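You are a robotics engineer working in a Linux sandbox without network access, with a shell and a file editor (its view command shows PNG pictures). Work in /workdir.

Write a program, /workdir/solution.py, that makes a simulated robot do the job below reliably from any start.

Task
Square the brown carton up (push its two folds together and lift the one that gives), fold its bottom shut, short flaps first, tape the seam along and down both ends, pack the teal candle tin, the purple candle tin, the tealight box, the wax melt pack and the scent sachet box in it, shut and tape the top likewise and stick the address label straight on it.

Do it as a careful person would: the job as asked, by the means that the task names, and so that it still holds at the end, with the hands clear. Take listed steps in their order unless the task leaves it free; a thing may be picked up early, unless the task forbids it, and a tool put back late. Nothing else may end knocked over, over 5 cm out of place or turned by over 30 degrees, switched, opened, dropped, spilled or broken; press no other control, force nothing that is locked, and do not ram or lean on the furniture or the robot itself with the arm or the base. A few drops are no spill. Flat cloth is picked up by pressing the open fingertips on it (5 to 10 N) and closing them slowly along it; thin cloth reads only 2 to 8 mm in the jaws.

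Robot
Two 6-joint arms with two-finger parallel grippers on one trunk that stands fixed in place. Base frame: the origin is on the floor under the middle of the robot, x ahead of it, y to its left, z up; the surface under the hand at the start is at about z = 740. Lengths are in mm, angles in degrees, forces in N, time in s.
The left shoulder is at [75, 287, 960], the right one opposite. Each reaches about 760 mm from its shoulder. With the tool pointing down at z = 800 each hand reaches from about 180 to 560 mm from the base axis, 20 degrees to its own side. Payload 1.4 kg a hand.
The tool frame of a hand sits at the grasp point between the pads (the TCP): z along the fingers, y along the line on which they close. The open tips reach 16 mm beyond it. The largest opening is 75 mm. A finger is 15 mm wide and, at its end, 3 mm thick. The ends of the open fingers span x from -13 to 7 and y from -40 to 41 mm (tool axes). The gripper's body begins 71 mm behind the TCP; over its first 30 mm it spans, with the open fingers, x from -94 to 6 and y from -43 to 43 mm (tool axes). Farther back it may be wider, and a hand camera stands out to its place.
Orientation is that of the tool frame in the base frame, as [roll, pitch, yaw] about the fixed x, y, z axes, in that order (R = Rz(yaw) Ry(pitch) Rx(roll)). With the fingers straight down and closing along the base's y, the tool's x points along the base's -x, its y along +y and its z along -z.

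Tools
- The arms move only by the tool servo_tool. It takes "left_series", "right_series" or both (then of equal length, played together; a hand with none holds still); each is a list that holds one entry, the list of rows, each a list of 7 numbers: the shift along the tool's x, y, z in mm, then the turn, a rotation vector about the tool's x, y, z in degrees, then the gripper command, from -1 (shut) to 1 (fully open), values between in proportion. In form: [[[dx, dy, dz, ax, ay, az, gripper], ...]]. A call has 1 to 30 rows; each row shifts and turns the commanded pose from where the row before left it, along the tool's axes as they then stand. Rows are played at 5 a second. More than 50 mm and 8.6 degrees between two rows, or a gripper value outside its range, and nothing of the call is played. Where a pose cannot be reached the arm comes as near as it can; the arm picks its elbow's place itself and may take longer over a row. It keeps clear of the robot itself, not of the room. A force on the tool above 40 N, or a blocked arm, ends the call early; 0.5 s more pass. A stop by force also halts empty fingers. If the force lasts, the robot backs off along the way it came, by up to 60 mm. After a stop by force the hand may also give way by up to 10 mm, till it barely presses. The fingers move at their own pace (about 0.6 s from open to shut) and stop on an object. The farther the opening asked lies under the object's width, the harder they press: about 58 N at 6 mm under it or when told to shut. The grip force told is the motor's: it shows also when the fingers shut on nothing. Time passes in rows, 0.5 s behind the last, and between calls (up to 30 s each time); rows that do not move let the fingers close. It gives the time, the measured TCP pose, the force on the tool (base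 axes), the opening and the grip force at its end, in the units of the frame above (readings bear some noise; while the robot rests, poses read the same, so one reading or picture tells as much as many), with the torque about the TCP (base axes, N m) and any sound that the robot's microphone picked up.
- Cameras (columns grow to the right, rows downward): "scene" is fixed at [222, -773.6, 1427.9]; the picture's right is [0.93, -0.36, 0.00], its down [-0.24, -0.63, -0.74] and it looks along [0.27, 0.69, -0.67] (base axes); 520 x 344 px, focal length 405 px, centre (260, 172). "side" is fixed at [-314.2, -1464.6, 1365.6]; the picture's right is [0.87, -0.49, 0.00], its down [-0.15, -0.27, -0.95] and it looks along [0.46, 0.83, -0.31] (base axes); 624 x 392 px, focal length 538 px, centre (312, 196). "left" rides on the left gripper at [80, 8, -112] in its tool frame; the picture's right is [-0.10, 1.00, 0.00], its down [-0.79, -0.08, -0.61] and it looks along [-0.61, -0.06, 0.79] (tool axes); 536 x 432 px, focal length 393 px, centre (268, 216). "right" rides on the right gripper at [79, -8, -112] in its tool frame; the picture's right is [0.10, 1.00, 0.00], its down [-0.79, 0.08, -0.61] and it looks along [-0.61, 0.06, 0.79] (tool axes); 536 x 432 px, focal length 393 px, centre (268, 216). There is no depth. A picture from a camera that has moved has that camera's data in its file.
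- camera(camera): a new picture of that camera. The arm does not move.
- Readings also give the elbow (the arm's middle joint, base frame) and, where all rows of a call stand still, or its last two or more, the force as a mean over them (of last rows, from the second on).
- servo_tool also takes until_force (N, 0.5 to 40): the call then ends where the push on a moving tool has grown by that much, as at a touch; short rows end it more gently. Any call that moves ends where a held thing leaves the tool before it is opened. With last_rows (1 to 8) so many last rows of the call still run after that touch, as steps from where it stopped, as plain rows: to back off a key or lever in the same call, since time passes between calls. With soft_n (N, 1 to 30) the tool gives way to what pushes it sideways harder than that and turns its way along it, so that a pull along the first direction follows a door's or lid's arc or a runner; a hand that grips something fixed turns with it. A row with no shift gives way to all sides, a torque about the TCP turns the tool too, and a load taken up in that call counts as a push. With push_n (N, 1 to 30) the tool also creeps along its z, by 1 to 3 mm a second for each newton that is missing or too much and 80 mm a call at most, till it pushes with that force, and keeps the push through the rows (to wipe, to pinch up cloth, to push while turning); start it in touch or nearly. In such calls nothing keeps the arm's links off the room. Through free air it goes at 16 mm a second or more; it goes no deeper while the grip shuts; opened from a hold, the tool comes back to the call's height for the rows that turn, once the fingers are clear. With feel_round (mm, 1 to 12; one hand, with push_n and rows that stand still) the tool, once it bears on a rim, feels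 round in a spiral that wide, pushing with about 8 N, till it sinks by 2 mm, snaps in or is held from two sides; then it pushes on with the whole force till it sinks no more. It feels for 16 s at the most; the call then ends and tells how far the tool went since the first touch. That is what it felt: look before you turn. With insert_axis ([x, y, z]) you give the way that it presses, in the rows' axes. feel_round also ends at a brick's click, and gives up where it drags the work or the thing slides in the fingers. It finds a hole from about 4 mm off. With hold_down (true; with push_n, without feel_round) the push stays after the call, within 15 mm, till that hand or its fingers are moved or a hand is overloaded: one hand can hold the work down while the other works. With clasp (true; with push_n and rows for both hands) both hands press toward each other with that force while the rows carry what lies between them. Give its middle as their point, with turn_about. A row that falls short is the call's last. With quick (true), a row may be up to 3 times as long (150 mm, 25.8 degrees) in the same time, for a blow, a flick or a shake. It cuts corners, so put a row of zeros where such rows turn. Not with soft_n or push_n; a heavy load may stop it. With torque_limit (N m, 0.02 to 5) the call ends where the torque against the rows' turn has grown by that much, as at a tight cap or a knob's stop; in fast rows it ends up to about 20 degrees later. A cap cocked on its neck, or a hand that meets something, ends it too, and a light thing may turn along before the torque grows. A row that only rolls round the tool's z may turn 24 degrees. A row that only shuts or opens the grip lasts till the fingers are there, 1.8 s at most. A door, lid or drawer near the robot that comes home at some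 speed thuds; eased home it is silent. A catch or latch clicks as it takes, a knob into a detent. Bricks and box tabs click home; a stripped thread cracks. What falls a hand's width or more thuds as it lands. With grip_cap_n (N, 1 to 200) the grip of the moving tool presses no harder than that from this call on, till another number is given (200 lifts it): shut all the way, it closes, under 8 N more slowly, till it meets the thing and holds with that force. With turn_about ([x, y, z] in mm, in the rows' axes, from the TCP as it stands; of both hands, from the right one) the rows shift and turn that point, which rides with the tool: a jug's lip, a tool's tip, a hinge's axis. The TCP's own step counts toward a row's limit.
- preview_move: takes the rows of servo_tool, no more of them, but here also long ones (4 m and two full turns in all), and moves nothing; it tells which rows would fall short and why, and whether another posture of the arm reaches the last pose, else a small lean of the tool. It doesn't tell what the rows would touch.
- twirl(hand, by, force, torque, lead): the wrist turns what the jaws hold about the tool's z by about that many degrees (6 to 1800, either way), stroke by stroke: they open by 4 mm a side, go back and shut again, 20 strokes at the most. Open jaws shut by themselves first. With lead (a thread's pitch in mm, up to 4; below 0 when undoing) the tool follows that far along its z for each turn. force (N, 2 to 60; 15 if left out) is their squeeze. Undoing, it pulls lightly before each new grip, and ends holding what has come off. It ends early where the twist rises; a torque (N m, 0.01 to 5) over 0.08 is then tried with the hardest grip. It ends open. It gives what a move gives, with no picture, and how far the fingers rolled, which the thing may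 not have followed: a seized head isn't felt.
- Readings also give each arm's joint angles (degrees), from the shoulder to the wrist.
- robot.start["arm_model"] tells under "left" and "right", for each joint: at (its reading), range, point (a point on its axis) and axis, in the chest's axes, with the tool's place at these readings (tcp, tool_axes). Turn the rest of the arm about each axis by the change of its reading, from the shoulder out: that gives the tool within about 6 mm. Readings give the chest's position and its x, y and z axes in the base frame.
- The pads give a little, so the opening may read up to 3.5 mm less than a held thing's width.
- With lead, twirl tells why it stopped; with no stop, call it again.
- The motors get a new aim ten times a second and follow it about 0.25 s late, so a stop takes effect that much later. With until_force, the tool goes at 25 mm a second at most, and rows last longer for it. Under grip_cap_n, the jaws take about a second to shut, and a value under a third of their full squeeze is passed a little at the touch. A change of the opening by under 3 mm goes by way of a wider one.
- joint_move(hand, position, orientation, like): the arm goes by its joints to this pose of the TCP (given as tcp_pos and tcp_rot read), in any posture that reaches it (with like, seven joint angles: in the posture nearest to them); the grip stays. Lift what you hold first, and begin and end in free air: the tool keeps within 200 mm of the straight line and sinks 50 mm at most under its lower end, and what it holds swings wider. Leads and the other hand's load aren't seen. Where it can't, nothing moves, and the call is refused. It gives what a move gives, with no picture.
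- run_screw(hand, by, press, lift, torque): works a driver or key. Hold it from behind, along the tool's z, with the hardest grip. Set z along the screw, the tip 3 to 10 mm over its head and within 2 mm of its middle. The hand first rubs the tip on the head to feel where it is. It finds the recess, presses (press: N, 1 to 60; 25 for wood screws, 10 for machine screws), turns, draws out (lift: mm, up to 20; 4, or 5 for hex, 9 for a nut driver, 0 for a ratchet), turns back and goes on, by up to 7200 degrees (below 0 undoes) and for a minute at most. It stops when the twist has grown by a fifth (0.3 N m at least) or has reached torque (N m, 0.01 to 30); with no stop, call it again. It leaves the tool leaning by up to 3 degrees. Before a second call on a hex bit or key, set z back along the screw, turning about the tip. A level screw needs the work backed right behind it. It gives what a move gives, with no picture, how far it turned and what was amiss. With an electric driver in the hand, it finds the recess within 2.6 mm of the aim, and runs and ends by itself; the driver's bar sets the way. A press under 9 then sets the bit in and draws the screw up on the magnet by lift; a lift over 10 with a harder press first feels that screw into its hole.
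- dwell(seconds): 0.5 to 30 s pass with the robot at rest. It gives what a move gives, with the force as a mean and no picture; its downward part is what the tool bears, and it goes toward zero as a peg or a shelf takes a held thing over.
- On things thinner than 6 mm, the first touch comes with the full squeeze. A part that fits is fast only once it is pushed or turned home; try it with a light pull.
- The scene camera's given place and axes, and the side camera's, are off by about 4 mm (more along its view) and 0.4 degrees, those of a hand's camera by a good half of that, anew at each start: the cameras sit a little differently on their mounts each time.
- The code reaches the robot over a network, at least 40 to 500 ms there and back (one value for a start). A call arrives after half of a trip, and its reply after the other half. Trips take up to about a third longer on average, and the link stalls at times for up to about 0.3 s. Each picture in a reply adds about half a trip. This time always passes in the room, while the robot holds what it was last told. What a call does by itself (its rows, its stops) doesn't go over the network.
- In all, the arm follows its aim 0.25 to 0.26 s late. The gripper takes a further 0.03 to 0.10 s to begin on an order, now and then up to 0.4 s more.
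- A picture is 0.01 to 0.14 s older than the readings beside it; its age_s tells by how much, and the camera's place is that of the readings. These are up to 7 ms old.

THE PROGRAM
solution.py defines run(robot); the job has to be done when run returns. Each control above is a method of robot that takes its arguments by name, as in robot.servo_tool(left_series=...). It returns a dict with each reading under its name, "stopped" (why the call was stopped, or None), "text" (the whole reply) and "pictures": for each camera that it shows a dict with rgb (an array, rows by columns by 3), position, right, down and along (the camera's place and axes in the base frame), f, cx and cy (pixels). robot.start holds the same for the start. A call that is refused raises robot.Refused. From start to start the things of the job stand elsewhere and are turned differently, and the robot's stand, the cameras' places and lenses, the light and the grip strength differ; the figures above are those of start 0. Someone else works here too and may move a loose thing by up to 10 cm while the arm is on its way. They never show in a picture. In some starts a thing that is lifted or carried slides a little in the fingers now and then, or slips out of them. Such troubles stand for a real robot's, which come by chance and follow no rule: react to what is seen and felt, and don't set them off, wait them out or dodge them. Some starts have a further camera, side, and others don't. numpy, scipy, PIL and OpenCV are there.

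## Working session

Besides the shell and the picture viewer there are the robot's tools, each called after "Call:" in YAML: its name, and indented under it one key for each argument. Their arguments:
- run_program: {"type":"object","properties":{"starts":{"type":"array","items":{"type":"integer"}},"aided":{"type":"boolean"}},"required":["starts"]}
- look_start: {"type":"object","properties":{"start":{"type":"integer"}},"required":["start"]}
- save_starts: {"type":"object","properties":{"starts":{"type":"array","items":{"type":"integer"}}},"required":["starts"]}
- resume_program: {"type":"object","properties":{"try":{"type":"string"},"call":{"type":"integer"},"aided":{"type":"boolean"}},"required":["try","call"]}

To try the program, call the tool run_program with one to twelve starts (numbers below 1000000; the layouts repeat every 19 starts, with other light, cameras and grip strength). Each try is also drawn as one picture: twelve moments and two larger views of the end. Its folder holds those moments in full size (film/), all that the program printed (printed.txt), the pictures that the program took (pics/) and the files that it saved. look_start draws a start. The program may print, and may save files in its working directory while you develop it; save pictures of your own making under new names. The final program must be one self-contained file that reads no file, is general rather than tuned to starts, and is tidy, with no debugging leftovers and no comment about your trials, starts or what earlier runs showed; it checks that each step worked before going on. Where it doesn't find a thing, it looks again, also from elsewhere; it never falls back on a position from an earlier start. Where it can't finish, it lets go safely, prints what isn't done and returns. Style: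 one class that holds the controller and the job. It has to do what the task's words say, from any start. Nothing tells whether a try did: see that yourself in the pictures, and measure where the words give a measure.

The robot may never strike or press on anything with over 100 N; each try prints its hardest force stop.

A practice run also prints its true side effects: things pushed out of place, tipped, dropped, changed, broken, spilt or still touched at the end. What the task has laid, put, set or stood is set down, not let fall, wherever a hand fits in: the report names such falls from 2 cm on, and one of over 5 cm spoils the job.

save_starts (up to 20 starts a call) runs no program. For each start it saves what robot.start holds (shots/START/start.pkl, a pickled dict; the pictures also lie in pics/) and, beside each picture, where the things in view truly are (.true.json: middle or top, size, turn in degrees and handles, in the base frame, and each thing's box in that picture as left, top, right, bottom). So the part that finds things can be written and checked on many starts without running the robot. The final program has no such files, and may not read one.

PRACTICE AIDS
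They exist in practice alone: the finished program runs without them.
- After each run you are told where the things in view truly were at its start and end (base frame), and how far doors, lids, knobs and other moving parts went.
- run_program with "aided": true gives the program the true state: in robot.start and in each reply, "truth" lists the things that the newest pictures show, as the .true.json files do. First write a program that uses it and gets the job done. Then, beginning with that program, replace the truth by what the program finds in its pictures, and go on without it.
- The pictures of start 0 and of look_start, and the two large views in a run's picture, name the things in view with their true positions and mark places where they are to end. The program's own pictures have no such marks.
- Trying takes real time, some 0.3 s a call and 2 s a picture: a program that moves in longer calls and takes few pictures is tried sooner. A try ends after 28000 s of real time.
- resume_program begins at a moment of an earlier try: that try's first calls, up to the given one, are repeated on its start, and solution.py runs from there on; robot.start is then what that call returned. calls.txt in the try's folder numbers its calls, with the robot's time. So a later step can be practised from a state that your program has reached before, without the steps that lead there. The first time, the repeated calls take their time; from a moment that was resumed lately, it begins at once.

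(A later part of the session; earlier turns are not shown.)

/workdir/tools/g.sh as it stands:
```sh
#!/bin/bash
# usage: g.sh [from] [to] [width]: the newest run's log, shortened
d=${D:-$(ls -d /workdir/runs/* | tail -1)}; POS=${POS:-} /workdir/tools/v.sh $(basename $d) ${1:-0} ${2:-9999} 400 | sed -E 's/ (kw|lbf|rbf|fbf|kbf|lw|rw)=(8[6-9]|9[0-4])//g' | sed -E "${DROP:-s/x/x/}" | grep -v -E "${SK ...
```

Call:
run_program:
  starts: [0,1,4,5,6,8,11,12,13,14,15,16]
  aided: true

```text
start 0: the program ran to its end; ended at 1650 s after 800 calls; force stops 0; side effects: none; picture: runs/102_start0/film.png
truly, at the start (base frame, mm): brown carton middle [471.0, -198.0, 742.0], turned -90.0 degrees; candle tin middle [322.0, 179.0, 759.0], turned 124.0 degrees; brown carton inside top [427.0, -198.0, 818.0], turned -90.0 degrees; candle tin middle [620.0, -54.0, 759.0], turned -35.0 degrees; tealight box middle [451.0, 22.0, 758.0], turned 11.0 degrees; wax melt pack middle [431.0, 267.0, 752.0], turned -58.0 degrees; scent sachet box middle [311.0, -8.0, 751.0], turned -95.0 degrees; address label middle [563.0, 68.0, 815.0], turned -92.0 degrees; brown carton left bottom flap middle [386.0, -168.0, 748.0], turned to 0.0 degrees (shut 90.0, open 0.0); brown carton front bottom flap middle [382.0, -198.0, 742.0], turned to 0.0 degrees (shut 90.0, open 0.0); brown carton left wall middle [471.0, -168.0, 748.0], turned to 2.0 degrees (shut 90.0, open 0.0); brown carton back bottom flap middle [383.0, -348.0, 751.0], turned to 0.0 degrees (shut 90.0, open 0.0); brown carton right bottom flap middle [387.0, -378.0, 744.0], turned to -0.0 degrees (shut 90.0, open 0.0); brown carton back wall middle [472.0, -348.0, 751.0], turned to 178.0 degrees (shut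 90.0, open 0.0); brown carton left top flap middle [556.0, -167.0, 748.0], turned to 0.0 degrees (shut 90.0, open 0.0); brown carton right wall middle [472.0, -378.0, 744.0], turned to 2.0 degrees (shut 90.0, open 0.0)
truly, at the end (base frame, mm): brown carton middle [506.0, -166.0, 792.0], turned -64.0 degrees; candle tin middle [458.0, -148.0, 766.0], turned -111.0 degrees; brown carton inside top [438.0, -200.0, 748.0], turned -64.0 degrees; candle tin middle [488.0, -193.0, 765.0], turned -34.0 degrees; tealight box middle [404.0, -162.0, 765.0], turned 105.0 degrees; wax melt pack middle [447.0, -240.0, 759.0], turned -70.0 degrees; scent sachet box middle [454.0, -182.0, 796.0], turned 117.0 degrees; address label middle [390.0, -176.0, 845.0], turned -155.0 degrees
truly, parts that move: brown carton left bottom flap turns from 90 (shut) to 0 (open) degrees: 0 at the start, 0 to 161.9 on the way, 89.7 at the end; brown carton front bottom flap turns from 90 (shut) to 0 (open) degrees: 0 at the start, 0 to 90.5 on the way, 90 at the end; brown carton left wall turns from 90 (shut) to 0 (open) degrees: 2 at the start, 2 to 135 on the way, 88.7 at the end; brown carton back bottom flap turns from 90 (shut) to 0 (open) degrees: 0 at the start, -13.9 to 90.5 on the way, 90 at the end; brown carton right bottom flap turns from 90 (shut) to 0 (open) degrees: -0 at the start, -0 to 161.6 on the way, 89.7 at the end; brown carton back wall turns from 90 (shut) to 0 (open) degrees: 178 at the start, 45 to 178 on the way, 91.3 at the end; brown carton left top flap turns from 90 (shut) to 0 (open) degrees: 0 at the start, -0.3 to 110.4 on the way, 90 at the end; brown carton right wall turns from 90 (shut) to 0 (open) degrees: 2 at the start, 2 to 135 on the way, 88.7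 at the end
The job is done.

start 1: the program ran to its end; ended at 747 s after 365 calls; force stops 0; side effects: none; picture: runs/102_start1/film.png
truly, at the start (base frame, mm): brown carton middle [377.0, -168.0, 742.0], turned -69.0 degrees; candle tin middle [433.0, 64.0, 759.0], turned -116.0 degrees; brown carton inside top [336.0, -184.0, 818.0], turned -69.0 degrees; candle tin middle [584.0, 137.0, 759.0], turned -112.0 degrees; tealight box middle [344.0, 69.0, 758.0], turned -67.0 degrees; wax melt pack middle [256.0, 222.0, 752.0], turned -105.0 degrees; scent sachet box middle [466.0, 188.0, 751.0], turned -145.0 degrees; address label middle [553.0, -14.0, 815.0], turned -120.0 degrees; brown carton left bottom flap middle [287.0, -170.0, 748.0], turned to 0.0 degrees (shut 90.0, open 0.0); brown carton left wall middle [367.0, -140.0, 748.0], turned to 2.0 degrees (shut 90.0, open 0.0); brown carton front bottom flap middle [294.0, -199.0, 742.0], turned to 0.0 degrees (shut 90.0, open 0.0); brown carton left top flap middle [446.0, -110.0, 748.0], turned to 0.0 degrees (shut 90.0, open 0.0); brown carton front top flap middle [461.0, -137.0, 742.0], turned to 0.0 degrees (shut 90.0, open 0.0); brown carton back bottom flap middle [347.0, -340.0, 751.0], turned to 0.0 degrees (shut 90.0, open 0.0); brown carton back wall middle [430.0, -308.0, 751.0], turned to 178.0 degrees (shut 90.0, open 0.0); brown carton right bottom flap middle [362.0, -366.0, 744.0], turned to -0.0 degrees (shut 90.0, open 0.0)
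truly, at the end (base frame, mm): brown carton middle [550.0, 263.0, 902.0], turned -33.0 degrees; candle tin middle [475.0, 86.0, 759.0], turned -116.0 degrees; brown carton inside top [580.0, 285.0, 822.0], turned -33.0 degrees; candle tin middle [584.0, 137.0, 759.0], turned -112.0 degrees; tealight box middle [326.0, 169.0, 758.0], turned -41.0 degrees; wax melt pack middle [256.0, 222.0, 752.0], turned -105.0 degrees; scent sachet box middle [462.0, 189.0, 751.0], turned -141.0 degrees; address label middle [553.0, -14.0, 815.0], turned -120.0 degrees; red tape gun middle [451.0, -592.0, 769.0], turned 21.0 degrees
truly, parts that move: brown carton left bottom flap turns from 90 (shut) to 0 (open) degrees: 0 at the start, -2.8 to 1.4 on the way, 1.4 at the end; brown carton left wall turns from 90 (shut) to 0 (open) degrees: 2 at the start, 2 to 135 on the way, 67.5 at the end; brown carton front bottom flap turns from 90 (shut) to 0 (open) degrees: 0 at the start, 0 to 0.4 on the way, 0.4 at the end; brown carton left top flap turns from 90 (shut) to 0 (open) degrees: 0 at the start, 0 to 1.8 on the way, 1 at the end; brown carton front top flap turns from 90 (shut) to 0 (open) degrees: 0 at the start, -1.3 to 1.5 on the way, -0.8 at the end; brown carton back bottom flap turns from 90 (shut) to 0 (open) degrees: 0 at the start, -8.2 to 1.4 on the way, -0.7 at the end; brown carton back wall turns from 90 (shut) to 0 (open) degrees: 178 at the start, 45 to 178 on the way, 112.6 at the end; brown carton right bottom flap turns from 90 (shut) to 0 (open) degrees: -0 at the start, -0.9 to 0.4 on the way, 0.4 at the end
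Gave up: there is no room for the hands at the carton. Not done: upend it; fold the bottom's short flaps; fold the bottom's far flap; fold the bottom's near flap; tape the bottom; stand the carton upright; pack the teal candle tin; pack the purple candle tin; pack the tealight box; pack the wax melt pack; pack the scent sachet box; fold the top's short flaps and near flap; fold the top's far flap; tape the top; stick the label on; put the tape gun back

start 4: the program ran to its end; ended at 2067 s after 965 calls; force stops 0; side effects: none; picture: runs/102_start4/film.png
truly, at the start (base frame, mm): brown carton middle [402.0, -135.0, 742.0], turned -83.0 degrees; candle tin middle [600.0, 313.0, 759.0], turned -75.0 degrees; brown carton inside top [358.0, -140.0, 818.0], turned -83.0 degrees; candle tin middle [682.0, -23.0, 759.0], turned -91.0 degrees; tealight box middle [471.0, 39.0, 758.0], turned -153.0 degrees; wax melt pack middle [498.0, 151.0, 752.0], turned 86.0 degrees; scent sachet box middle [598.0, 215.0, 751.0], turned 3.0 degrees; address label middle [616.0, 110.0, 815.0], turned -90.0 degrees; brown carton left bottom flap middle [314.0, -116.0, 748.0], turned to 0.0 degrees (shut 90.0, open 0.0); brown carton front bottom flap middle [314.0, -146.0, 742.0], turned to 0.0 degrees (shut 90.0, open 0.0); brown carton left wall middle [399.0, -105.0, 748.0], turned to 2.0 degrees (shut 90.0, open 0.0); brown carton left top flap middle [483.0, -94.0, 748.0], turned to 0.0 degrees (shut 90.0, open 0.0); brown carton back bottom flap middle [333.0, -295.0, 751.0], turned to 0.0 degrees (shut 90.0, open 0.0); brown carton front top flap middle [491.0, -124.0, 742.0], turned to 0.0 degrees (shut 90.0, open 0.0); brown carton back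 wall middle [421.0, -284.0, 751.0], turned to 178.0 degrees (shut 90.0, open 0.0); brown carton right bottom flap middle [341.0, -324.0, 744.0], turned to -0.0 degrees (shut 90.0, open 0.0)
truly, at the end (base frame, mm): candle tin middle [465.0, -149.0, 766.0], turned 39.0 degrees; brown carton inside top [440.0, -195.0, 748.0], turned -66.0 degrees; candle tin middle [493.0, -196.0, 765.0], turned -71.0 degrees; tealight box middle [414.0, -165.0, 765.0], turned -66.0 degrees; wax melt pack middle [452.0, -244.0, 759.0], turned 111.0 degrees; scent sachet box middle [452.0, -173.0, 795.0], turned 116.0 degrees; address label middle [459.0, -144.0, 845.0], turned -160.0 degrees
truly, parts that move: brown carton left bottom flap turns from 90 (shut) to 0 (open) degrees: 0 at the start, 0 to 166.1 on the way, 89.7 at the end; brown carton front bottom flap turns from 90 (shut) to 0 (open) degrees: 0 at the start, 0 to 90.6 on the way, 90 at the end; brown carton left wall turns from 90 (shut) to 0 (open) degrees: 2 at the start, 2 to 135 on the way, 88.6 at the end; brown carton left top flap turns from 90 (shut) to 0 (open) degrees: 0 at the start, -1.5 to 103.5 on the way, 90 at the end; brown carton back bottom flap turns from 90 (shut) to 0 (open) degrees: 0 at the start, -14.2 to 90.4 on the way, 90 at the end; brown carton front top flap turns from 90 (shut) to 0 (open) degrees: 0 at the start, -14.1 to 90.3 on the way, 90.3 at the end; brown carton back wall turns from 90 (shut) to 0 (open) degrees: 178 at the start, 45 to 178 on the way, 91.4 at the end; brown carton right bottom flap turns from 90 (shut) to 0 (open) degrees: -0 at the start, -0 to 152.2 on the way, 89.7 at the end
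The job is done.

start 5: the program ran to its end; ended at 2256 s after 962 calls; force stops 16, the hardest at 53 N; side effects: none; picture: runs/102_start5/film.png
truly, at the start (base frame, mm): brown carton middle [457.0, -281.0, 742.0], turned -65.0 degrees; candle tin middle [479.0, -50.0, 759.0], turned -138.0 degrees; brown carton inside top [417.0, -299.0, 818.0], turned -65.0 degrees; candle tin middle [374.0, 222.0, 759.0], turned 138.0 degrees; tealight box middle [380.0, -17.0, 758.0], turned 123.0 degrees; wax melt pack middle [415.0, 96.0, 752.0], turned -93.0 degrees; scent sachet box middle [516.0, 105.0, 751.0], turned 50.0 degrees; address label middle [603.0, 8.0, 815.0], turned -93.0 degrees; brown carton left bottom flap middle [367.0, -289.0, 748.0], turned to 0.0 degrees (shut 90.0, open 0.0); brown carton left wall middle [445.0, -254.0, 748.0], turned to 2.0 degrees (shut 90.0, open 0.0); brown carton front bottom flap middle [376.0, -318.0, 742.0], turned to 0.0 degrees (shut 90.0, open 0.0); brown carton left top flap middle [522.0, -218.0, 748.0], turned to 0.0 degrees (shut 90.0, open 0.0); brown carton front top flap middle [538.0, -244.0, 742.0], turned to 0.0 degrees (shut 90.0, open 0.0); brown carton back bottom flap middle [438.0, -454.0, 751.0], turned to 0.0 degrees (shut 90.0, open 0.0); brown carton back wall middle [519.0, -417.0, 751.0], turned to 178.0 degrees (shut 90.0, open 0.0); brown carton right bottom flap middle [455.0, -480.0, 744.0], turned to -0.0 degrees (shut 90.0, open 0.0)
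truly, at the end (base frame, mm): brown carton middle [406.0, -121.0, 792.0], turned -40.0 degrees; candle tin middle [343.0, -110.0, 766.0], turned 4.0 degrees; brown carton inside top [356.0, -180.0, 748.0], turned -40.0 degrees; candle tin middle [385.0, -143.0, 762.0], turned 149.0 degrees; tealight box middle [318.0, -154.0, 765.0], turned -46.0 degrees; wax melt pack middle [434.0, -178.0, 778.0], turned -40.0 degrees; scent sachet box middle [348.0, -145.0, 796.0], turned -40.0 degrees; address label middle [603.0, 8.0, 815.0], turned -93.0 degrees; brown carton back top flap middle [305.0, -236.0, 881.0], turned to 1.4 degrees (shut 90.0, open 0.0); brown carton back wall middle [305.0, -237.0, 792.0], turned to 88.9 degrees (shut 90.0, open 0.0)
truly, parts that move: brown carton left bottom flap turns from 90 (shut) to 0 (open) degrees: 0 at the start, 0 to 159 on the way, 89.7 at the end; brown carton left wall turns from 90 (shut) to 0 (open) degrees: 2 at the start, 2 to 135 on the way, 91.1 at the end; brown carton front bottom flap turns from 90 (shut) to 0 (open) degrees: 0 at the start, 0 to 90.5 on the way, 90 at the end; brown carton left top flap turns from 90 (shut) to 0 (open) degrees: 0 at the start, -0.3 to 74.4 on the way, 42.3 at the end; brown carton front top flap turns from 90 (shut) to 0 (open) degrees: 0 at the start, -1.6 to 8.1 on the way, 1.4 at the end; brown carton back bottom flap turns from 90 (shut) to 0 (open) degrees: 0 at the start, -12.5 to 90.4 on the way, 90 at the end; brown carton back wall turns from 90 (shut) to 0 (open) degrees: 178 at the start, 45 to 178 on the way, 88.9 at the end; brown carton right bottom flap turns from 90 (shut) to 0 (open) degrees: -0 at the start, -0 to 153.4 on the way, 89.7 at the end
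Gave up: the carton is not to be found. Not done: tape the top; stick the label on; put the tape gun back

start 6: the program did not end by itself; ended at 854 s after 519 calls; force stops 0; side effects: pk gun is still touched; picture: runs/102_start6/film.png
truly, at the start (base frame, mm): brown carton middle [358.0, -112.0, 742.0], turned -81.0 degrees; candle tin middle [275.0, 85.0, 759.0], turned -64.0 degrees; brown carton inside top [314.0, -119.0, 818.0], turned -81.0 degrees; candle tin middle [393.0, 316.0, 759.0], turned 105.0 degrees; tealight box middle [418.0, 120.0, 758.0], turned -86.0 degrees; wax melt pack middle [321.0, 178.0, 752.0], turned 166.0 degrees; scent sachet box middle [493.0, 245.0, 751.0], turned 130.0 degrees; address label middle [575.0, 28.0, 815.0], turned -72.0 degrees; brown carton left wall middle [354.0, -82.0, 748.0], turned to 2.0 degrees (shut 90.0, open 0.0); brown carton left bottom flap middle [270.0, -95.0, 748.0], turned to 0.0 degrees (shut 90.0, open 0.0); brown carton front bottom flap middle [270.0, -125.0, 742.0], turned to 0.0 degrees (shut 90.0, open 0.0); brown carton left top flap middle [438.0, -70.0, 748.0], turned to 0.0 degrees (shut 90.0, open 0.0); brown carton front top flap middle [446.0, -99.0, 742.0], turned to 0.0 degrees (shut 90.0, open 0.0); brown carton back wall middle [380.0, -260.0, 751.0], turned to 178.0 degrees (shut 90.0, open 0.0); brown carton back bottom flap middle [293.0, -274.0, 751.0], turned to 0.0 degrees (shut 90.0, open 0.0); brown carton right wall middle [385.0, -290.0, 744.0], turned to 2.0 degrees (shut 90.0, open 0.0)
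truly, at the end (base frame, mm): brown carton middle [343.0, -208.0, 866.0], turned -53.0 degrees; candle tin middle [275.0, 85.0, 759.0], turned -64.0 degrees; brown carton inside top [404.0, -162.0, 911.0], turned -53.0 degrees; candle tin middle [393.0, 316.0, 759.0], turned 105.0 degrees; tealight box middle [436.0, 172.0, 758.0], turned -18.0 degrees; wax melt pack middle [321.0, 178.0, 752.0], turned 166.0 degrees; scent sachet box middle [493.0, 245.0, 751.0], turned 130.0 degrees; address label middle [575.0, 28.0, 815.0], turned -72.0 degrees; red tape gun middle [477.0, -513.0, 769.0], turned -8.0 degrees; brown carton right top flap middle [469.0, -249.0, 782.0], turned to -0.0 degrees (shut 90.0, open 0.0); brown carton right wall middle [469.0, -249.0, 866.0], turned to 88.5 degrees (shut 90.0, open 0.0); brown carton right bottom flap middle [447.0, -218.0, 913.0], turned to 90.3 degrees (shut 90.0, open 0.0); brown carton front top flap middle [344.0, -207.0, 778.0], turned to 2.1 degrees (shut 90.0, open 0.0); brown carton front bottom flap middle [366.0, -191.0, 942.0], turned to 49.3 degrees (shut 90.0, open 0.0); brown carton back top flap middle [468.0, -120.0, 778.0], turned to 1.4 degrees (shut 90.0, open 0.0); brown carton back wall middle [468.0, -119.0, 866.0], turned to 91.5 degrees (shut 90.0, open 0.0)
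truly, parts that move: brown carton left wall turns from 90 (shut) to 0 (open) degrees: 2 at the start, 2 to 135 on the way, 88.5 at the end; brown carton left bottom flap turns from 90 (shut) to 0 (open) degrees: 0 at the start, 0 to 160.5 on the way, 96.4 at the end; brown carton front bottom flap turns from 90 (shut) to 0 (open) degrees: 0 at the start, 0 to 84.8 on the way, 49.3 at the end; brown carton left top flap turns from 90 (shut) to 0 (open) degrees: 0 at the start, 0 to 2.1 on the way, 1.1 at the end; brown carton front top flap turns from 90 (shut) to 0 (open) degrees: 0 at the start, -0.1 to 2.1 on the way, 2.1 at the end; brown carton back wall turns from 90 (shut) to 0 (open) degrees: 178 at the start, 45 to 178 on the way, 91.5 at the end; brown carton back bottom flap turns from 90 (shut) to 0 (open) degrees: 0 at the start, -13.8 to 90.3 on the way, 52.8 at the end; brown carton right wall turns from 90 (shut) to 0 (open) degrees: 2 at the start, 2 to 135 on the way, 88.5 at the end

start 8: the program ran to its end; ended at 2476 s after 1339 calls; force stops 1, the hardest at 40 N; side effects: wax melt pack was let fall 3 cm into its place; picture: runs/102_start8/film.png
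truly, at the start (base frame, mm): brown carton middle [474.0, -159.0, 742.0], turned -96.0 degrees; candle tin middle [335.0, 19.0, 759.0], turned 11.0 degrees; brown carton inside top [429.0, -154.0, 818.0], turned -96.0 degrees; candle tin middle [444.0, 324.0, 759.0], turned 39.0 degrees; tealight box middle [452.0, 130.0, 758.0], turned -43.0 degrees; wax melt pack middle [630.0, 242.0, 752.0], turned -130.0 degrees; scent sachet box middle [510.0, 219.0, 751.0], turned -8.0 degrees; address label middle [600.0, 90.0, 815.0], turned -116.0 degrees; brown carton left bottom flap middle [392.0, -120.0, 748.0], turned to 0.0 degrees (shut 90.0, open 0.0); brown carton front bottom flap middle [385.0, -149.0, 742.0], turned to 0.0 degrees (shut 90.0, open 0.0); brown carton left wall middle [477.0, -129.0, 748.0], turned to 2.0 degrees (shut 90.0, open 0.0); brown carton back bottom flap middle [369.0, -298.0, 751.0], turned to 0.0 degrees (shut 90.0, open 0.0); brown carton right bottom flap middle [369.0, -329.0, 744.0], turned to -0.0 degrees (shut 90.0, open 0.0); brown carton back wall middle [457.0, -308.0, 751.0], turned to 178.0 degrees (shut 90.0, open 0.0); brown carton left top flap middle [561.0, -138.0, 748.0], turned to 0.0 degrees (shut 90.0, open 0.0); brown carton front top flap middle [562.0, -169.0, 742.0], turned to 0.0 degrees (shut 90.0, open 0.0)
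truly, at the end (base frame, mm): candle tin middle [453.0, -172.0, 765.0], turned -168.0 degrees; brown carton inside top [443.0, -199.0, 748.0], turned -57.0 degrees; candle tin middle [501.0, -207.0, 766.0], turned -8.0 degrees; tealight box middle [385.0, -164.0, 765.0], turned -8.0 degrees; wax melt pack middle [460.0, -248.0, 770.0], turned 119.0 degrees; scent sachet box middle [462.0, -172.0, 796.0], turned 135.0 degrees; address label middle [448.0, -149.0, 846.0], turned -147.0 degrees; red tape gun middle [426.0, -590.0, 769.0], turned 35.0 degrees
truly, parts that move: brown carton left bottom flap turns from 90 (shut) to 0 (open) degrees: 0 at the start, 0 to 160.4 on the way, 89.7 at the end; brown carton front bottom flap turns from 90 (shut) to 0 (open) degrees: 0 at the start, 0 to 90.5 on the way, 90 at the end; brown carton left wall turns from 90 (shut) to 0 (open) degrees: 2 at the start, 2 to 135 on the way, 90.7 at the end; brown carton back bottom flap turns from 90 (shut) to 0 (open) degrees: 0 at the start, -12.1 to 90.4 on the way, 90 at the end; brown carton right bottom flap turns from 90 (shut) to 0 (open) degrees: -0 at the start, -0 to 154.7 on the way, 89.7 at the end; brown carton back wall turns from 90 (shut) to 0 (open) degrees: 178 at the start, 45 to 178 on the way, 89.3 at the end; brown carton left top flap turns from 90 (shut) to 0 (open) degrees: 0 at the start, -1.1 to 92.8 on the way, 89.7 at the end; brown carton front top flap turns from 90 (shut) to 0 (open) degrees: 0 at the start, -11.2 to 90 on the way, 89.9 at the end
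Gave up: the tape gun could not be laid in its place. Not done: put the tape gun back

start 11: the program ran to its end; ended at 1185 s after 902 calls; force stops 5, the hardest at 56 N; side effects: none; picture: runs/102_start11/film.png
truly, at the start (base frame, mm): brown carton middle [469.0, -156.0, 742.0], turned -123.0 degrees; candle tin middle [301.0, 254.0, 759.0], turned 69.0 degrees; brown carton inside top [431.0, -132.0, 818.0], turned -123.0 degrees; candle tin middle [277.0, 49.0, 759.0], turned 20.0 degrees; tealight box middle [432.0, 309.0, 758.0], turned -101.0 degrees; wax melt pack middle [538.0, 231.0, 752.0], turned -24.0 degrees; scent sachet box middle [255.0, 154.0, 751.0], turned 80.0 degrees; address label middle [516.0, 110.0, 815.0], turned -90.0 degrees; brown carton front bottom flap middle [394.0, -108.0, 742.0], turned to 0.0 degrees (shut 90.0, open 0.0); brown carton left bottom flap middle [414.0, -85.0, 748.0], turned to 0.0 degrees (shut 90.0, open 0.0); brown carton back bottom flap middle [313.0, -234.0, 751.0], turned to 0.0 degrees (shut 90.0, open 0.0); brown carton left wall middle [485.0, -131.0, 748.0], turned to 2.0 degrees (shut 90.0, open 0.0); brown carton right bottom flap middle [300.0, -261.0, 744.0], turned to -0.0 degrees (shut 90.0, open 0.0); brown carton back wall middle [387.0, -282.0, 751.0], turned to 178.0 degrees (shut 90.0, open 0.0); brown carton left top flap middle [556.0, -177.0, 748.0], turned to 0.0 degrees (shut 90.0, open 0.0); brown carton front top flap middle [543.0, -205.0, 742.0], turned to 0.0 degrees (shut 90.0, open 0.0)
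truly, at the end (base frame, mm): brown carton middle [477.0, -131.0, 866.0], turned -75.0 degrees; candle tin middle [301.0, 254.0, 759.0], turned 69.0 degrees; brown carton inside top [551.0, -111.0, 911.0], turned -75.0 degrees; candle tin middle [277.0, 49.0, 759.0], turned 20.0 degrees; tealight box middle [432.0, 309.0, 758.0], turned -101.0 degrees; wax melt pack middle [538.0, 231.0, 752.0], turned -24.0 degrees; scent sachet box middle [255.0, 154.0, 751.0], turned 80.0 degrees; address label middle [516.0, 110.0, 815.0], turned -90.0 degrees; red tape gun middle [407.0, -527.0, 769.0], turned 10.0 degrees
truly, parts that move: brown carton front bottom flap turns from 90 (shut) to 0 (open) degrees: 0 at the start, -2.7 to 2.1 on the way, 0.7 at the end; brown carton left bottom flap turns from 90 (shut) to 0 (open) degrees: 0 at the start, 0 to 128.9 on the way, 85.7 at the end; brown carton back bottom flap turns from 90 (shut) to 0 (open) degrees: 0 at the start, -2 to 90.5 on the way, 53 at the end; brown carton left wall turns from 90 (shut) to 0 (open) degrees: 2 at the start, 2 to 135 on the way, 87.4 at the end; brown carton right bottom flap turns from 90 (shut) to 0 (open) degrees: -0 at the start, -0 to 163.1 on the way, 99.1 at the end; brown carton back wall turns from 90 (shut) to 0 (open) degrees: 178 at the start, 45 to 178 on the way, 92.6 at the end; brown carton left top flap turns from 90 (shut) to 0 (open) degrees: 0 at the start, 0 to 0.2 on the way, 0.2 at the end; brown carton front top flap turns from 90 (shut) to 0 (open) degrees: 0 at the start, 0 to 6.1 on the way, 2.1 at the end
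Gave up: there is no room for the hands at the carton. Not done: fold the bottom's near flap; tape the bottom; stand the carton upright; pack the teal candle tin; pack the purple candle tin; pack the tealight box; pack the wax melt pack; pack the scent sachet box; fold the top's short flaps and near flap; fold the top's far flap; tape the top; stick the label on; put the tape gun back

start 12: the program ran to its end; ended at 1823 s after 797 calls; force stops 0; side effects: wax melt pack was let fall 3 cm into its place; picture: runs/102_start12/film.png
truly, at the start (base frame, mm): brown carton middle [433.0, -73.0, 742.0], turned -102.0 degrees; candle tin middle [444.0, 102.0, 759.0], turned 40.0 degrees; brown carton inside top [390.0, -63.0, 818.0], turned -102.0 degrees; candle tin middle [323.0, 333.0, 759.0], turned -118.0 degrees; tealight box middle [436.0, 209.0, 758.0], turned 96.0 degrees; wax melt pack middle [335.0, 241.0, 752.0], turned 2.0 degrees; scent sachet box middle [550.0, 281.0, 751.0], turned -16.0 degrees; address label middle [592.0, 104.0, 815.0], turned -90.0 degrees; brown carton left bottom flap middle [356.0, -25.0, 748.0], turned to 0.0 degrees (shut 90.0, open 0.0); brown carton front bottom flap middle [346.0, -54.0, 742.0], turned to 0.0 degrees (shut 90.0, open 0.0); brown carton back bottom flap middle [315.0, -200.0, 751.0], turned to 0.0 degrees (shut 90.0, open 0.0); brown carton left wall middle [440.0, -43.0, 748.0], turned to 2.0 degrees (shut 90.0, open 0.0); brown carton right bottom flap middle [312.0, -231.0, 744.0], turned to -0.0 degrees (shut 90.0, open 0.0); brown carton back wall middle [401.0, -219.0, 751.0], turned to 178.0 degrees (shut 90.0, open 0.0); brown carton right wall middle [395.0, -249.0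, 744.0], turned to 2.0 degrees (shut 90.0, open 0.0); brown carton left top flap middle [523.0, -61.0, 748.0], turned to 0.0 degrees (shut 90.0, open 0.0)
truly, at the end (base frame, mm): brown carton middle [513.0, -171.0, 792.0], turned -66.0 degrees; candle tin middle [459.0, -156.0, 766.0], turned 43.0 degrees; brown carton inside top [443.0, -203.0, 748.0], turned -66.0 degrees; candle tin middle [494.0, -200.0, 765.0], turned 115.0 degrees; tealight box middle [391.0, -161.0, 765.0], turned -66.0 degrees; wax melt pack middle [454.0, -236.0, 759.0], turned -66.0 degrees; scent sachet box middle [455.0, -177.0, 796.0], turned 114.0 degrees; address label middle [456.0, -145.0, 845.0], turned -155.0 degrees
truly, parts that move: brown carton left bottom flap turns from 90 (shut) to 0 (open) degrees: 0 at the start, 0 to 160.4 on the way, 89.7 at the end; brown carton front bottom flap turns from 90 (shut) to 0 (open) degrees: 0 at the start, 0 to 90.7 on the way, 90 at the end; brown carton back bottom flap turns from 90 (shut) to 0 (open) degrees: 0 at the start, -13.2 to 90.6 on the way, 90 at the end; brown carton left wall turns from 90 (shut) to 0 (open) degrees: 2 at the start, 2 to 135 on the way, 89.1 at the end; brown carton right bottom flap turns from 90 (shut) to 0 (open) degrees: -0 at the start, -0 to 150.9 on the way, 89.7 at the end; brown carton back wall turns from 90 (shut) to 0 (open) degrees: 178 at the start, 45 to 178 on the way, 90.9 at the end; brown carton right wall turns from 90 (shut) to 0 (open) degrees: 2 at the start, 2 to 135 on the way, 89.1 at the end; brown carton left top flap turns from 90 (shut) to 0 (open) degrees: 0 at the start, -1.5 to 113.8 on the way, 90 at the end
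The job is done.

start 13: the program did not end by itself; ended at 636 s after 384 calls; force stops 0; side effects: none; picture: runs/102_start13/film.png
truly, at the start (base frame, mm): candle tin middle [467.0, 68.0, 759.0], turned 179.0 degrees; brown carton inside top [397.0, -170.0, 818.0], turned -108.0 degrees; candle tin middle [310.0, 189.0, 759.0], turned 133.0 degrees; tealight box middle [327.0, -3.0, 758.0], turned 46.0 degrees; wax melt pack middle [429.0, 202.0, 752.0], turned -166.0 degrees; scent sachet box middle [589.0, 201.0, 751.0], turned 57.0 degrees; address label middle [611.0, 42.0, 815.0], turned -98.0 degrees; brown carton front bottom flap middle [355.0, -157.0, 742.0], turned to 0.0 degrees (shut 90.0, open 0.0); brown carton left bottom flap middle [368.0, -129.0, 748.0], turned to 0.0 degrees (shut 90.0, open 0.0); brown carton back bottom flap middle [310.0, -300.0, 751.0], turned to 0.0 degrees (shut 90.0, open 0.0); brown carton left wall middle [449.0, -155.0, 748.0], turned to 2.0 degrees (shut 90.0, open 0.0); brown carton right bottom flap middle [304.0, -330.0, 744.0], turned to -0.0 degrees (shut 90.0, open 0.0); brown carton back wall middle [394.0, -327.0, 751.0], turned to 178.0 degrees (shut 90.0, open 0.0); brown carton right wall middle [385.0, -356.0, 744.0], turned to 2.0 degrees (shut 90.0, open 0.0); brown carton left top flap middle [530.0, -181.0, 748.0], turned to 0.0 degrees (shut 90.0, open 0.0); brown carton front top flap middle [524.0, -211.0, 742.0], turned to 0.0 degrees (shut 90.0, open 0.0)
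truly, at the end (base frame, mm): brown carton middle [349.0, -202.0, 866.0], turned -50.0 degrees; candle tin middle [493.0, 146.0, 759.0], turned 165.0 degrees; brown carton inside top [407.0, -153.0, 911.0], turned -50.0 degrees; candle tin middle [310.0, 189.0, 759.0], turned 133.0 degrees; tealight box middle [310.0, 42.0, 758.0], turned 137.0 degrees; wax melt pack middle [429.0, 202.0, 752.0], turned -166.0 degrees; scent sachet box middle [589.0, 201.0, 751.0], turned 57.0 degrees; address label middle [611.0, 42.0, 815.0], turned -98.0 degrees; red tape gun middle [508.0, -593.0, 769.0], turned -4.0 degrees; brown carton right top flap middle [478.0, -236.0, 782.0], turned to -0.0 degrees (shut 90.0, open 0.0); brown carton right wall middle [478.0, -236.0, 866.0], turned to 87.8 degrees (shut 90.0, open 0.0); brown carton right bottom flap middle [455.0, -206.0, 909.0], turned to 95.8 degrees (shut 90.0, open 0.0); brown carton front top flap middle [350.0, -202.0, 778.0], turned to 1.6 degrees (shut 90.0, open 0.0); brown carton front bottom flap middle [372.0, -183.0, 941.0], turned to 51.6 degrees (shut 90.0, open 0.0); leaflet middle [819.0, -301.0, 873.0], turned -86.0 degrees
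truly, parts that move: brown carton front bottom flap turns from 90 (shut) to 0 (open) degrees: 0 at the start, 0 to 88.4 on the way, 51.6 at the end; brown carton left bottom flap turns from 90 (shut) to 0 (open) degrees: 0 at the start, 0 to 160.2 on the way, 97.5 at the end; brown carton back bottom flap turns from 90 (shut) to 0 (open) degrees: 0 at the start, -12.7 to 89.1 on the way, 51.8 at the end; brown carton left wall turns from 90 (shut) to 0 (open) degrees: 2 at the start, 2 to 135 on the way, 87.8 at the end; brown carton right bottom flap turns from 90 (shut) to 0 (open) degrees: -0 at the start, -0 to 157.6 on the way, 95.8 at the end; brown carton back wall turns from 90 (shut) to 0 (open) degrees: 178 at the start, 45 to 178 on the way, 92.2 at the end; brown carton right wall turns from 90 (shut) to 0 (open) degrees: 2 at the start, 2 to 135 on the way, 87.8 at the end; brown carton left top flap turns from 90 (shut) to 0 (open) degrees: 0 at the start, 0 to 0 on the way, 0 at the end

start 14: the program ran to its end; ended at 1010 s after 463 calls; force stops 0; side effects: none; picture: runs/102_start14/film.png
truly, at the start (base frame, mm): brown carton middle [405.0, -320.0, 742.0], turned -59.0 degrees; candle tin middle [467.0, -19.0, 759.0], turned 65.0 degrees; brown carton inside top [367.0, -343.0, 818.0], turned -59.0 degrees; candle tin middle [298.0, -95.0, 759.0], turned 75.0 degrees; tealight box middle [369.0, 125.0, 758.0], turned 148.0 degrees; wax melt pack middle [336.0, 30.0, 752.0], turned 4.0 degrees; scent sachet box middle [562.0, -214.0, 751.0], turned -70.0 degrees; address label middle [566.0, -66.0, 815.0], turned -80.0 degrees; brown carton left bottom flap middle [317.0, -338.0, 748.0], turned to 0.0 degrees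 (shut 90.0, open 0.0); brown carton left wall middle [389.0, -294.0, 748.0], turned to 2.0 degrees (shut 90.0, open 0.0); brown carton front bottom flap middle [329.0, -365.0, 742.0], turned to 0.0 degrees (shut 90.0, open 0.0); brown carton left top flap middle [462.0, -250.0, 748.0], turned to 0.0 degrees (shut 90.0, open 0.0); brown carton front top flap middle [481.0, -274.0, 742.0], turned to 0.0 degrees (shut 90.0, open 0.0); brown carton back bottom flap middle [406.0, -494.0, 751.0], turned to 0.0 degrees (shut 90.0, open 0.0); brown carton back wall middle [482.0, -448.0, 751.0], turned to 178.0 degrees (shut 90.0, open 0.0); brown carton right bottom flap middle [425.0, -518.0, 744.0], turned to -0.0 degrees (shut 90.0, open 0.0)
truly, at the end (base frame, mm): brown carton middle [338.0, -250.0, 895.0], turned -58.0 degrees; candle tin middle [314.0, 41.0, 759.0], turned 45.0 degrees; brown carton inside top [376.0, -227.0, 819.0], turned -58.0 degrees; candle tin middle [293.0, -29.0, 759.0], turned 78.0 degrees; tealight box middle [369.0, 125.0, 758.0], turned 148.0 degrees; wax melt pack middle [498.0, 120.0, 752.0], turned -23.0 degrees; scent sachet box middle [622.0, -320.0, 751.0], turned 8.0 degrees; address label middle [566.0, -66.0, 815.0], turned -80.0 degrees; brown carton front top flap middle [263.0, -298.0, 895.0], turned to 0.5 degrees (shut 90.0, open 0.0); brown carton back top flap middle [264.0, -300.0, 743.0], turned to 1.3 degrees (shut 90.0, open 0.0); brown carton left top flap middle [210.0, -206.0, 818.0], turned to 0.0 degrees (shut 90.0, open 0.0)
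truly, parts that move: brown carton left bottom flap turns from 90 (shut) to 0 (open) degrees: 0 at the start, 0 to 157.9 on the way, 93.8 at the end; brown carton left wall turns from 90 (shut) to 0 (open) degrees: 2 at the start, 2 to 135 on the way, 89.1 at the end; brown carton front bottom flap turns from 90 (shut) to 0 (open) degrees: 0 at the start, 0 to 90.6 on the way, 90.3 at the end; brown carton left top flap turns from 90 (shut) to 0 (open) degrees: 0 at the start, 0 to 0 on the way, 0 at the end; brown carton front top flap turns from 90 (shut) to 0 (open) degrees: 0 at the start, -0.1 to 2.1 on the way, 0.5 at the end; brown carton back bottom flap turns from 90 (shut) to 0 (open) degrees: 0 at the start, -14.1 to 90.5 on the way, 90.4 at the end; brown carton back wall turns from 90 (shut) to 0 (open) degrees: 178 at the start, 45 to 178 on the way, 90.9 at the end; brown carton right bottom flap turns from 90 (shut) to 0 (open) degrees: -0 at the start, -0.4 to 153.4 on the way, 91.6 at the end
Gave up: there is no room for the hands at the carton. Not done: stand the carton upright; pack the teal candle tin; pack the purple candle tin; pack the tealight box; pack the wax melt pack; pack the scent sachet box; fold the top's short flaps and near flap; fold the top's far flap; tape the top; stick the label on; put the tape gun back

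start 15: the program ran to its end; ended at 3067 s after 1515 calls; force stops 12, the hardest at 45 N; side effects: none; picture: runs/102_start15/film.png
truly, at the start (base frame, mm): brown carton middle [350.0, -175.0, 742.0], turned -61.0 degrees; candle tin middle [445.0, 243.0, 759.0], turned 143.0 degrees; brown carton inside top [311.0, -197.0, 818.0], turned -61.0 degrees; candle tin middle [330.0, 120.0, 759.0], turned 65.0 degrees; tealight box middle [304.0, 9.0, 758.0], turned 46.0 degrees; wax melt pack middle [543.0, 140.0, 752.0], turned 146.0 degrees; scent sachet box middle [240.0, 149.0, 751.0], turned 168.0 degrees; address label middle [548.0, -41.0, 815.0], turned -88.0 degrees; brown carton back wall middle [423.0, -306.0, 751.0], turned to 178.0 degrees (shut 90.0, open 0.0); brown carton left wall middle [336.0, -149.0, 748.0], turned to 2.0 degrees (shut 90.0, open 0.0); brown carton back bottom flap middle [346.0, -349.0, 751.0], turned to 0.0 degrees (shut 90.0, open 0.0); brown carton front bottom flap middle [273.0, -219.0, 742.0], turned to 0.0 degrees (shut 90.0, open 0.0); brown carton left bottom flap middle [262.0, -190.0, 748.0], turned to 0.0 degrees (shut 90.0, open 0.0); brown carton right wall middle [438.0, -333.0, 744.0], turned to 2.0 degrees (shut 90.0, open 0.0); brown carton back top flap middle [501.0, -263.0, 751.0], turned to 0.0 degrees (shut 90.0, open 0.0); brown carton front top flap middle [428.0, -132.0, 742.0], turned to 0.0 degrees (shut 90.0, open 0.0)
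truly, at the end (base frame, mm): brown carton middle [488.0, -167.0, 792.0], turned -48.0 degrees; candle tin middle [456.0, -179.0, 770.0], turned 28.0 degrees; brown carton inside top [431.0, -219.0, 748.0], turned -48.0 degrees; candle tin middle [493.0, -215.0, 766.0], turned 43.0 degrees; tealight box middle [369.0, -204.0, 765.0], turned 124.0 degrees; wax melt pack middle [456.0, -261.0, 759.0], turned 132.0 degrees; scent sachet box middle [413.0, -199.0, 778.0], turned -45.0 degrees; address label middle [548.0, -41.0, 815.0], turned -88.0 degrees; red tape gun middle [460.0, -657.0, 769.0], turned 2.0 degrees
truly, parts that move: brown carton back wall turns from 90 (shut) to 0 (open) degrees: 178 at the start, 45 to 178 on the way, 91.2 at the end; brown carton left wall turns from 90 (shut) to 0 (open) degrees: 2 at the start, 2 to 135 on the way, 88.8 at the end; brown carton back bottom flap turns from 90 (shut) to 0 (open) degrees: 0 at the start, -13.2 to 90.6 on the way, 90 at the end; brown carton front bottom flap turns from 90 (shut) to 0 (open) degrees: 0 at the start, -1.4 to 90.8 on the way, 90 at the end; brown carton left bottom flap turns from 90 (shut) to 0 (open) degrees: 0 at the start, 0 to 162.1 on the way, 89.7 at the end; brown carton right wall turns from 90 (shut) to 0 (open) degrees: 2 at the start, 2 to 135 on the way, 88.8 at the end; brown carton back top flap turns from 90 (shut) to 0 (open) degrees: 0 at the start, -7.6 to 92.9 on the way, 54.4 at the end; brown carton front top flap turns from 90 (shut) to 0 (open) degrees: 0 at the start, -4.2 to 91.4 on the way, 53.7 at the end
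Gave up: the tape does not cover the seam. Not done: tape the top; stick the label on; put the tape gun back

start 16: the program ran to its end; ended at 944 s after 431 calls; force stops 0; side effects: pk gun on the floor; pk tin teal on the floor; pk tealights on the floor; pk sachet on the floor; picture: runs/102_start16/film.png
truly, at the start (base frame, mm): brown carton middle [491.0, -235.0, 742.0], turned -99.0 degrees; candle tin middle [580.0, -56.0, 759.0], turned -10.0 degrees; brown carton inside top [447.0, -228.0, 818.0], turned -99.0 degrees; candle tin middle [412.0, 159.0, 759.0], turned 167.0 degrees; tealight box middle [465.0, 17.0, 758.0], turned -87.0 degrees; wax melt pack middle [639.0, 165.0, 752.0], turned 175.0 degrees; scent sachet box middle [605.0, 58.0, 751.0], turned 131.0 degrees; address label middle [705.0, -1.0, 815.0], turned -113.0 degrees; brown carton left bottom flap middle [412.0, -192.0, 748.0], turned to 0.0 degrees (shut 90.0, open 0.0); brown carton front bottom flap middle [404.0, -221.0, 742.0], turned to 0.0 degrees (shut 90.0, open 0.0); brown carton back bottom flap middle [380.0, -369.0, 751.0], turned to 0.0 degrees (shut 90.0, open 0.0); brown carton left wall middle [496.0, -205.0, 748.0], turned to 2.0 degrees (shut 90.0, open 0.0); brown carton right bottom flap middle [379.0, -399.0, 744.0], turned to -0.0 degrees (shut 90.0, open 0.0); brown carton back wall middle [468.0, -383.0, 751.0], turned to 178.0 degrees (shut 90.0, open 0.0); brown carton right wall middle [463.0, -413.0, 744.0], turned to 2.0 degrees (shut 90.0, open 0.0); brown carton left top flap middle [580.0, -218.0, 748.0], turned to 0.0 degrees (shut 90.0, open 0.0)
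truly, at the end (base frame, mm): candle tin middle [1006.0, 1262.0, 27.0], turned 149.0 degrees; brown carton inside top [-37.0, 646.0, 78.0], turned -36.0 degrees; candle tin middle [378.0, 182.0, 759.0], turned -176.0 degrees; tealight box middle [504.0, 462.0, 21.0], turned 12.0 degrees; wax melt pack middle [690.0, 234.0, 752.0], turned 110.0 degrees; scent sachet box middle [481.0, 595.0, 11.0], turned 158.0 degrees; address label middle [705.0, -1.0, 815.0], turned -113.0 degrees
truly, parts that move: brown carton left bottom flap turns from 90 (shut) to 0 (open) degrees: 0 at the start, 0 to 162.6 on the way, 99 at the end; brown carton front bottom flap turns from 90 (shut) to 0 (open) degrees: 0 at the start, 0 to 90.5 on the way, 90.5 at the end; brown carton back bottom flap turns from 90 (shut) to 0 (open) degrees: 0 at the start, -13.8 to 90.4 on the way, 90.4 at the end; brown carton left wall turns from 90 (shut) to 0 (open) degrees: 2 at the start, 2 to 135 on the way, 87.4 at the end; brown carton right bottom flap turns from 90 (shut) to 0 (open) degrees: -0 at the start, -0 to 155.8 on the way, 94.6 at the end; brown carton back wall turns from 90 (shut) to 0 (open) degrees: 178 at the start, 45 to 178 on the way, 92.6 at the end; brown carton right wall turns from 90 (shut) to 0 (open) degrees: 2 at the start, 2 to 135 on the way, 87.4 at the end; brown carton left top flap turns from 90 (shut) to 0 (open) degrees: 0 at the start, 0 to 0 on the way, 0 at the end
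Gave up: the carton is not to be found. Not done: tape the bottom; stand the carton upright; pack the teal candle tin; pack the purple candle tin; pack the tealight box; pack the wax melt pack; pack the scent sachet box; fold the top's short flaps and near flap; fold the top's far flap; tape the top; stick the label on; put the tape gun back
```

```bash
cd /workdir; cat tools/s.sh tools/f.sh; for s in 6 13; do echo "=== $s"; tail -5 runs/102_start$s/log.txt | cut -c1-250; tail -3 runs/102_start$s/calls.txt | cut -c1-200; tail -5 runs/102_start$s/printed.txt; done; grep -h '#####' runs/102_start0/log.txt
```

```text
#!/bin/bash
# usage: s.sh run [n]: the steps that each start got through, and the last lines of its log
for d in /workdir/runs/$1_*; do echo "== $(basename $d): $(grep '^#####' $d/log.txt | awk '{printf "%s@%s ",$2,$4}')"
grep -v -E '^ +[~^]+$|^$|^    [a-z]|^Traceback' $d/log.txt | sed -E 's/ [LR]\([^)]*\)\([^)]*\)//g; s/np.float64//g; s/^  File .*line ([0-9]+), in/  @/; s/the force on the tool changed.*/force/' | awk '/^  @/{printf "%s",$0; next}{print}' | tail -${2:-4} | cut -c1-${3:-190}; done
#!/bin/bash
# usage: f.sh run_startS from to [width]: log lines without tracebacks, plans and quiet spots
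D=/workdir/runs/$1 /workdir/tools/g.sh ${2:-0} ${3:-9999} ${4:-160} | grep -v -E '^ *(File|raise|self|step|~|\^|lambda|return|path|numbers|form|skew|try:|p=|\(|for |if )' | grep -v -E 'plan [a-z_]+ (1.00|0.[6-9])|spot .*moved \(-?[0-5] -?[0-5] -?[0-2]\) (0.[89]|1.0)' | sed 's/ kw=178//'
=== 6
  STOP 508 stopped in row 1 (right hand): the force on the tool changed by as much as was asked; the commanded pose now lies on the row's line, as far along as the tool got
514 spot tape gun (479 -516 -7) moved (1 -2 0) 0.98 1.24 err (2 -3 1)
514 plan handling 1.00 [-42.   0.   5.] 0.1s
514 plan handling 1.00 [-42.   0.   5.] 0.1s
516 spot tape gun (479 -514 -7) moved (-0 3 -0) 1.00 0.48 err (2 -1 1)
517 852.0 s servo_tool
518 853.1 s servo_tool
519 854.4 s servo_tool
=== 13
372 spot tape gun (494 -591 -17) moved (-3 0 1) 0.70 0.53 err (-14 2 -13)
381 spot tape gun (496 -591 -18) moved (2 1 -1) 0.38 1.73 err (-12 2 -14)
381 plan handling 1.00 [-44.   0.  10.] 0.1s
381 plan handling 1.00 [-44.  -0.  10.] 0.1s
383 spot tape gun (494 -591 -17) moved (-2 -1 0) 0.72 0.50 err (-14 2 -13)
382 635.1 s servo_tool
383 635.4 s camera
384 636.4 s servo_tool
##### survey call 33 t 73.9 wall ser:19/267/49s cam:14/0/11s cpu 7s
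##### square call 162 t 289.1 wall ser:109/558/153s cam:13/0/8s serF:6/18/12s dwe:1/10/3s cpu 3s
##### upend call 183 t 338.8 wall ser:18/174/38s cam:3/0/2s cpu 2s
##### short call 205 t 391.7 wall ser:20/93/31s cam:1/0/0s dwe:1/75/18s cpu 5s
##### far call 226 t 426.2 wall ser:19/63/28s cam:1/0/0s dwe:1/40/8s cpu 0s
##### shut call 242 t 455.4 wall ser:14/53/20s cam:1/0/0s dwe:1/40/10s cpu 0s
##### tape call 340 t 630.7 wall ser:85/536/324s cam:11/0/8s serF:2/2/3s cpu 10s
##### upright call 395 t 782.6 wall ser:44/527/117s cam:11/0/9s cpu 2s
##### teal call 421 t 837.5 wall ser:19/150/44s cam:5/0/5s serF:2/4/4s cpu 1s
##### purple call 445 t 885.5 wall ser:16/125/35s cam:6/0/6s serF:2/5/4s cpu 1s
##### tealight call 492 t 1000.8 wall ser:34/328/84s cam:9/0/8s serF:4/10/9s cpu 2s
##### wax call 529 t 1082.7 wall ser:26/203/61s cam:7/0/6s serF:4/10/10s cpu 2s
##### scent call 576 t 1179.7 wall ser:35/243/77s cam:8/0/7s serF:4/10/8s cpu 2s
##### near2 call 612 t 1266.4 wall ser:33/144/76s cam:1/0/1s dwe:2/115/29s cpu 2s
##### shut2 call 633 t 1308.2 wall ser:19/74/38s cam:1/0/1s dwe:1/40/9s cpu 1s
##### tape2 call 736 t 1524.4 wall ser:90/631/265s cam:12/0/11s serF:1/1/2s cpu 3s
##### label call 782 t 1620.9 wall ser:39/294/104s cam:7/0/6s cpu 1s
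##### gun call 800 t 1649.7 wall ser:15/61/26s cam:2/0/2s serF:1/1/1s cpu 0s
```

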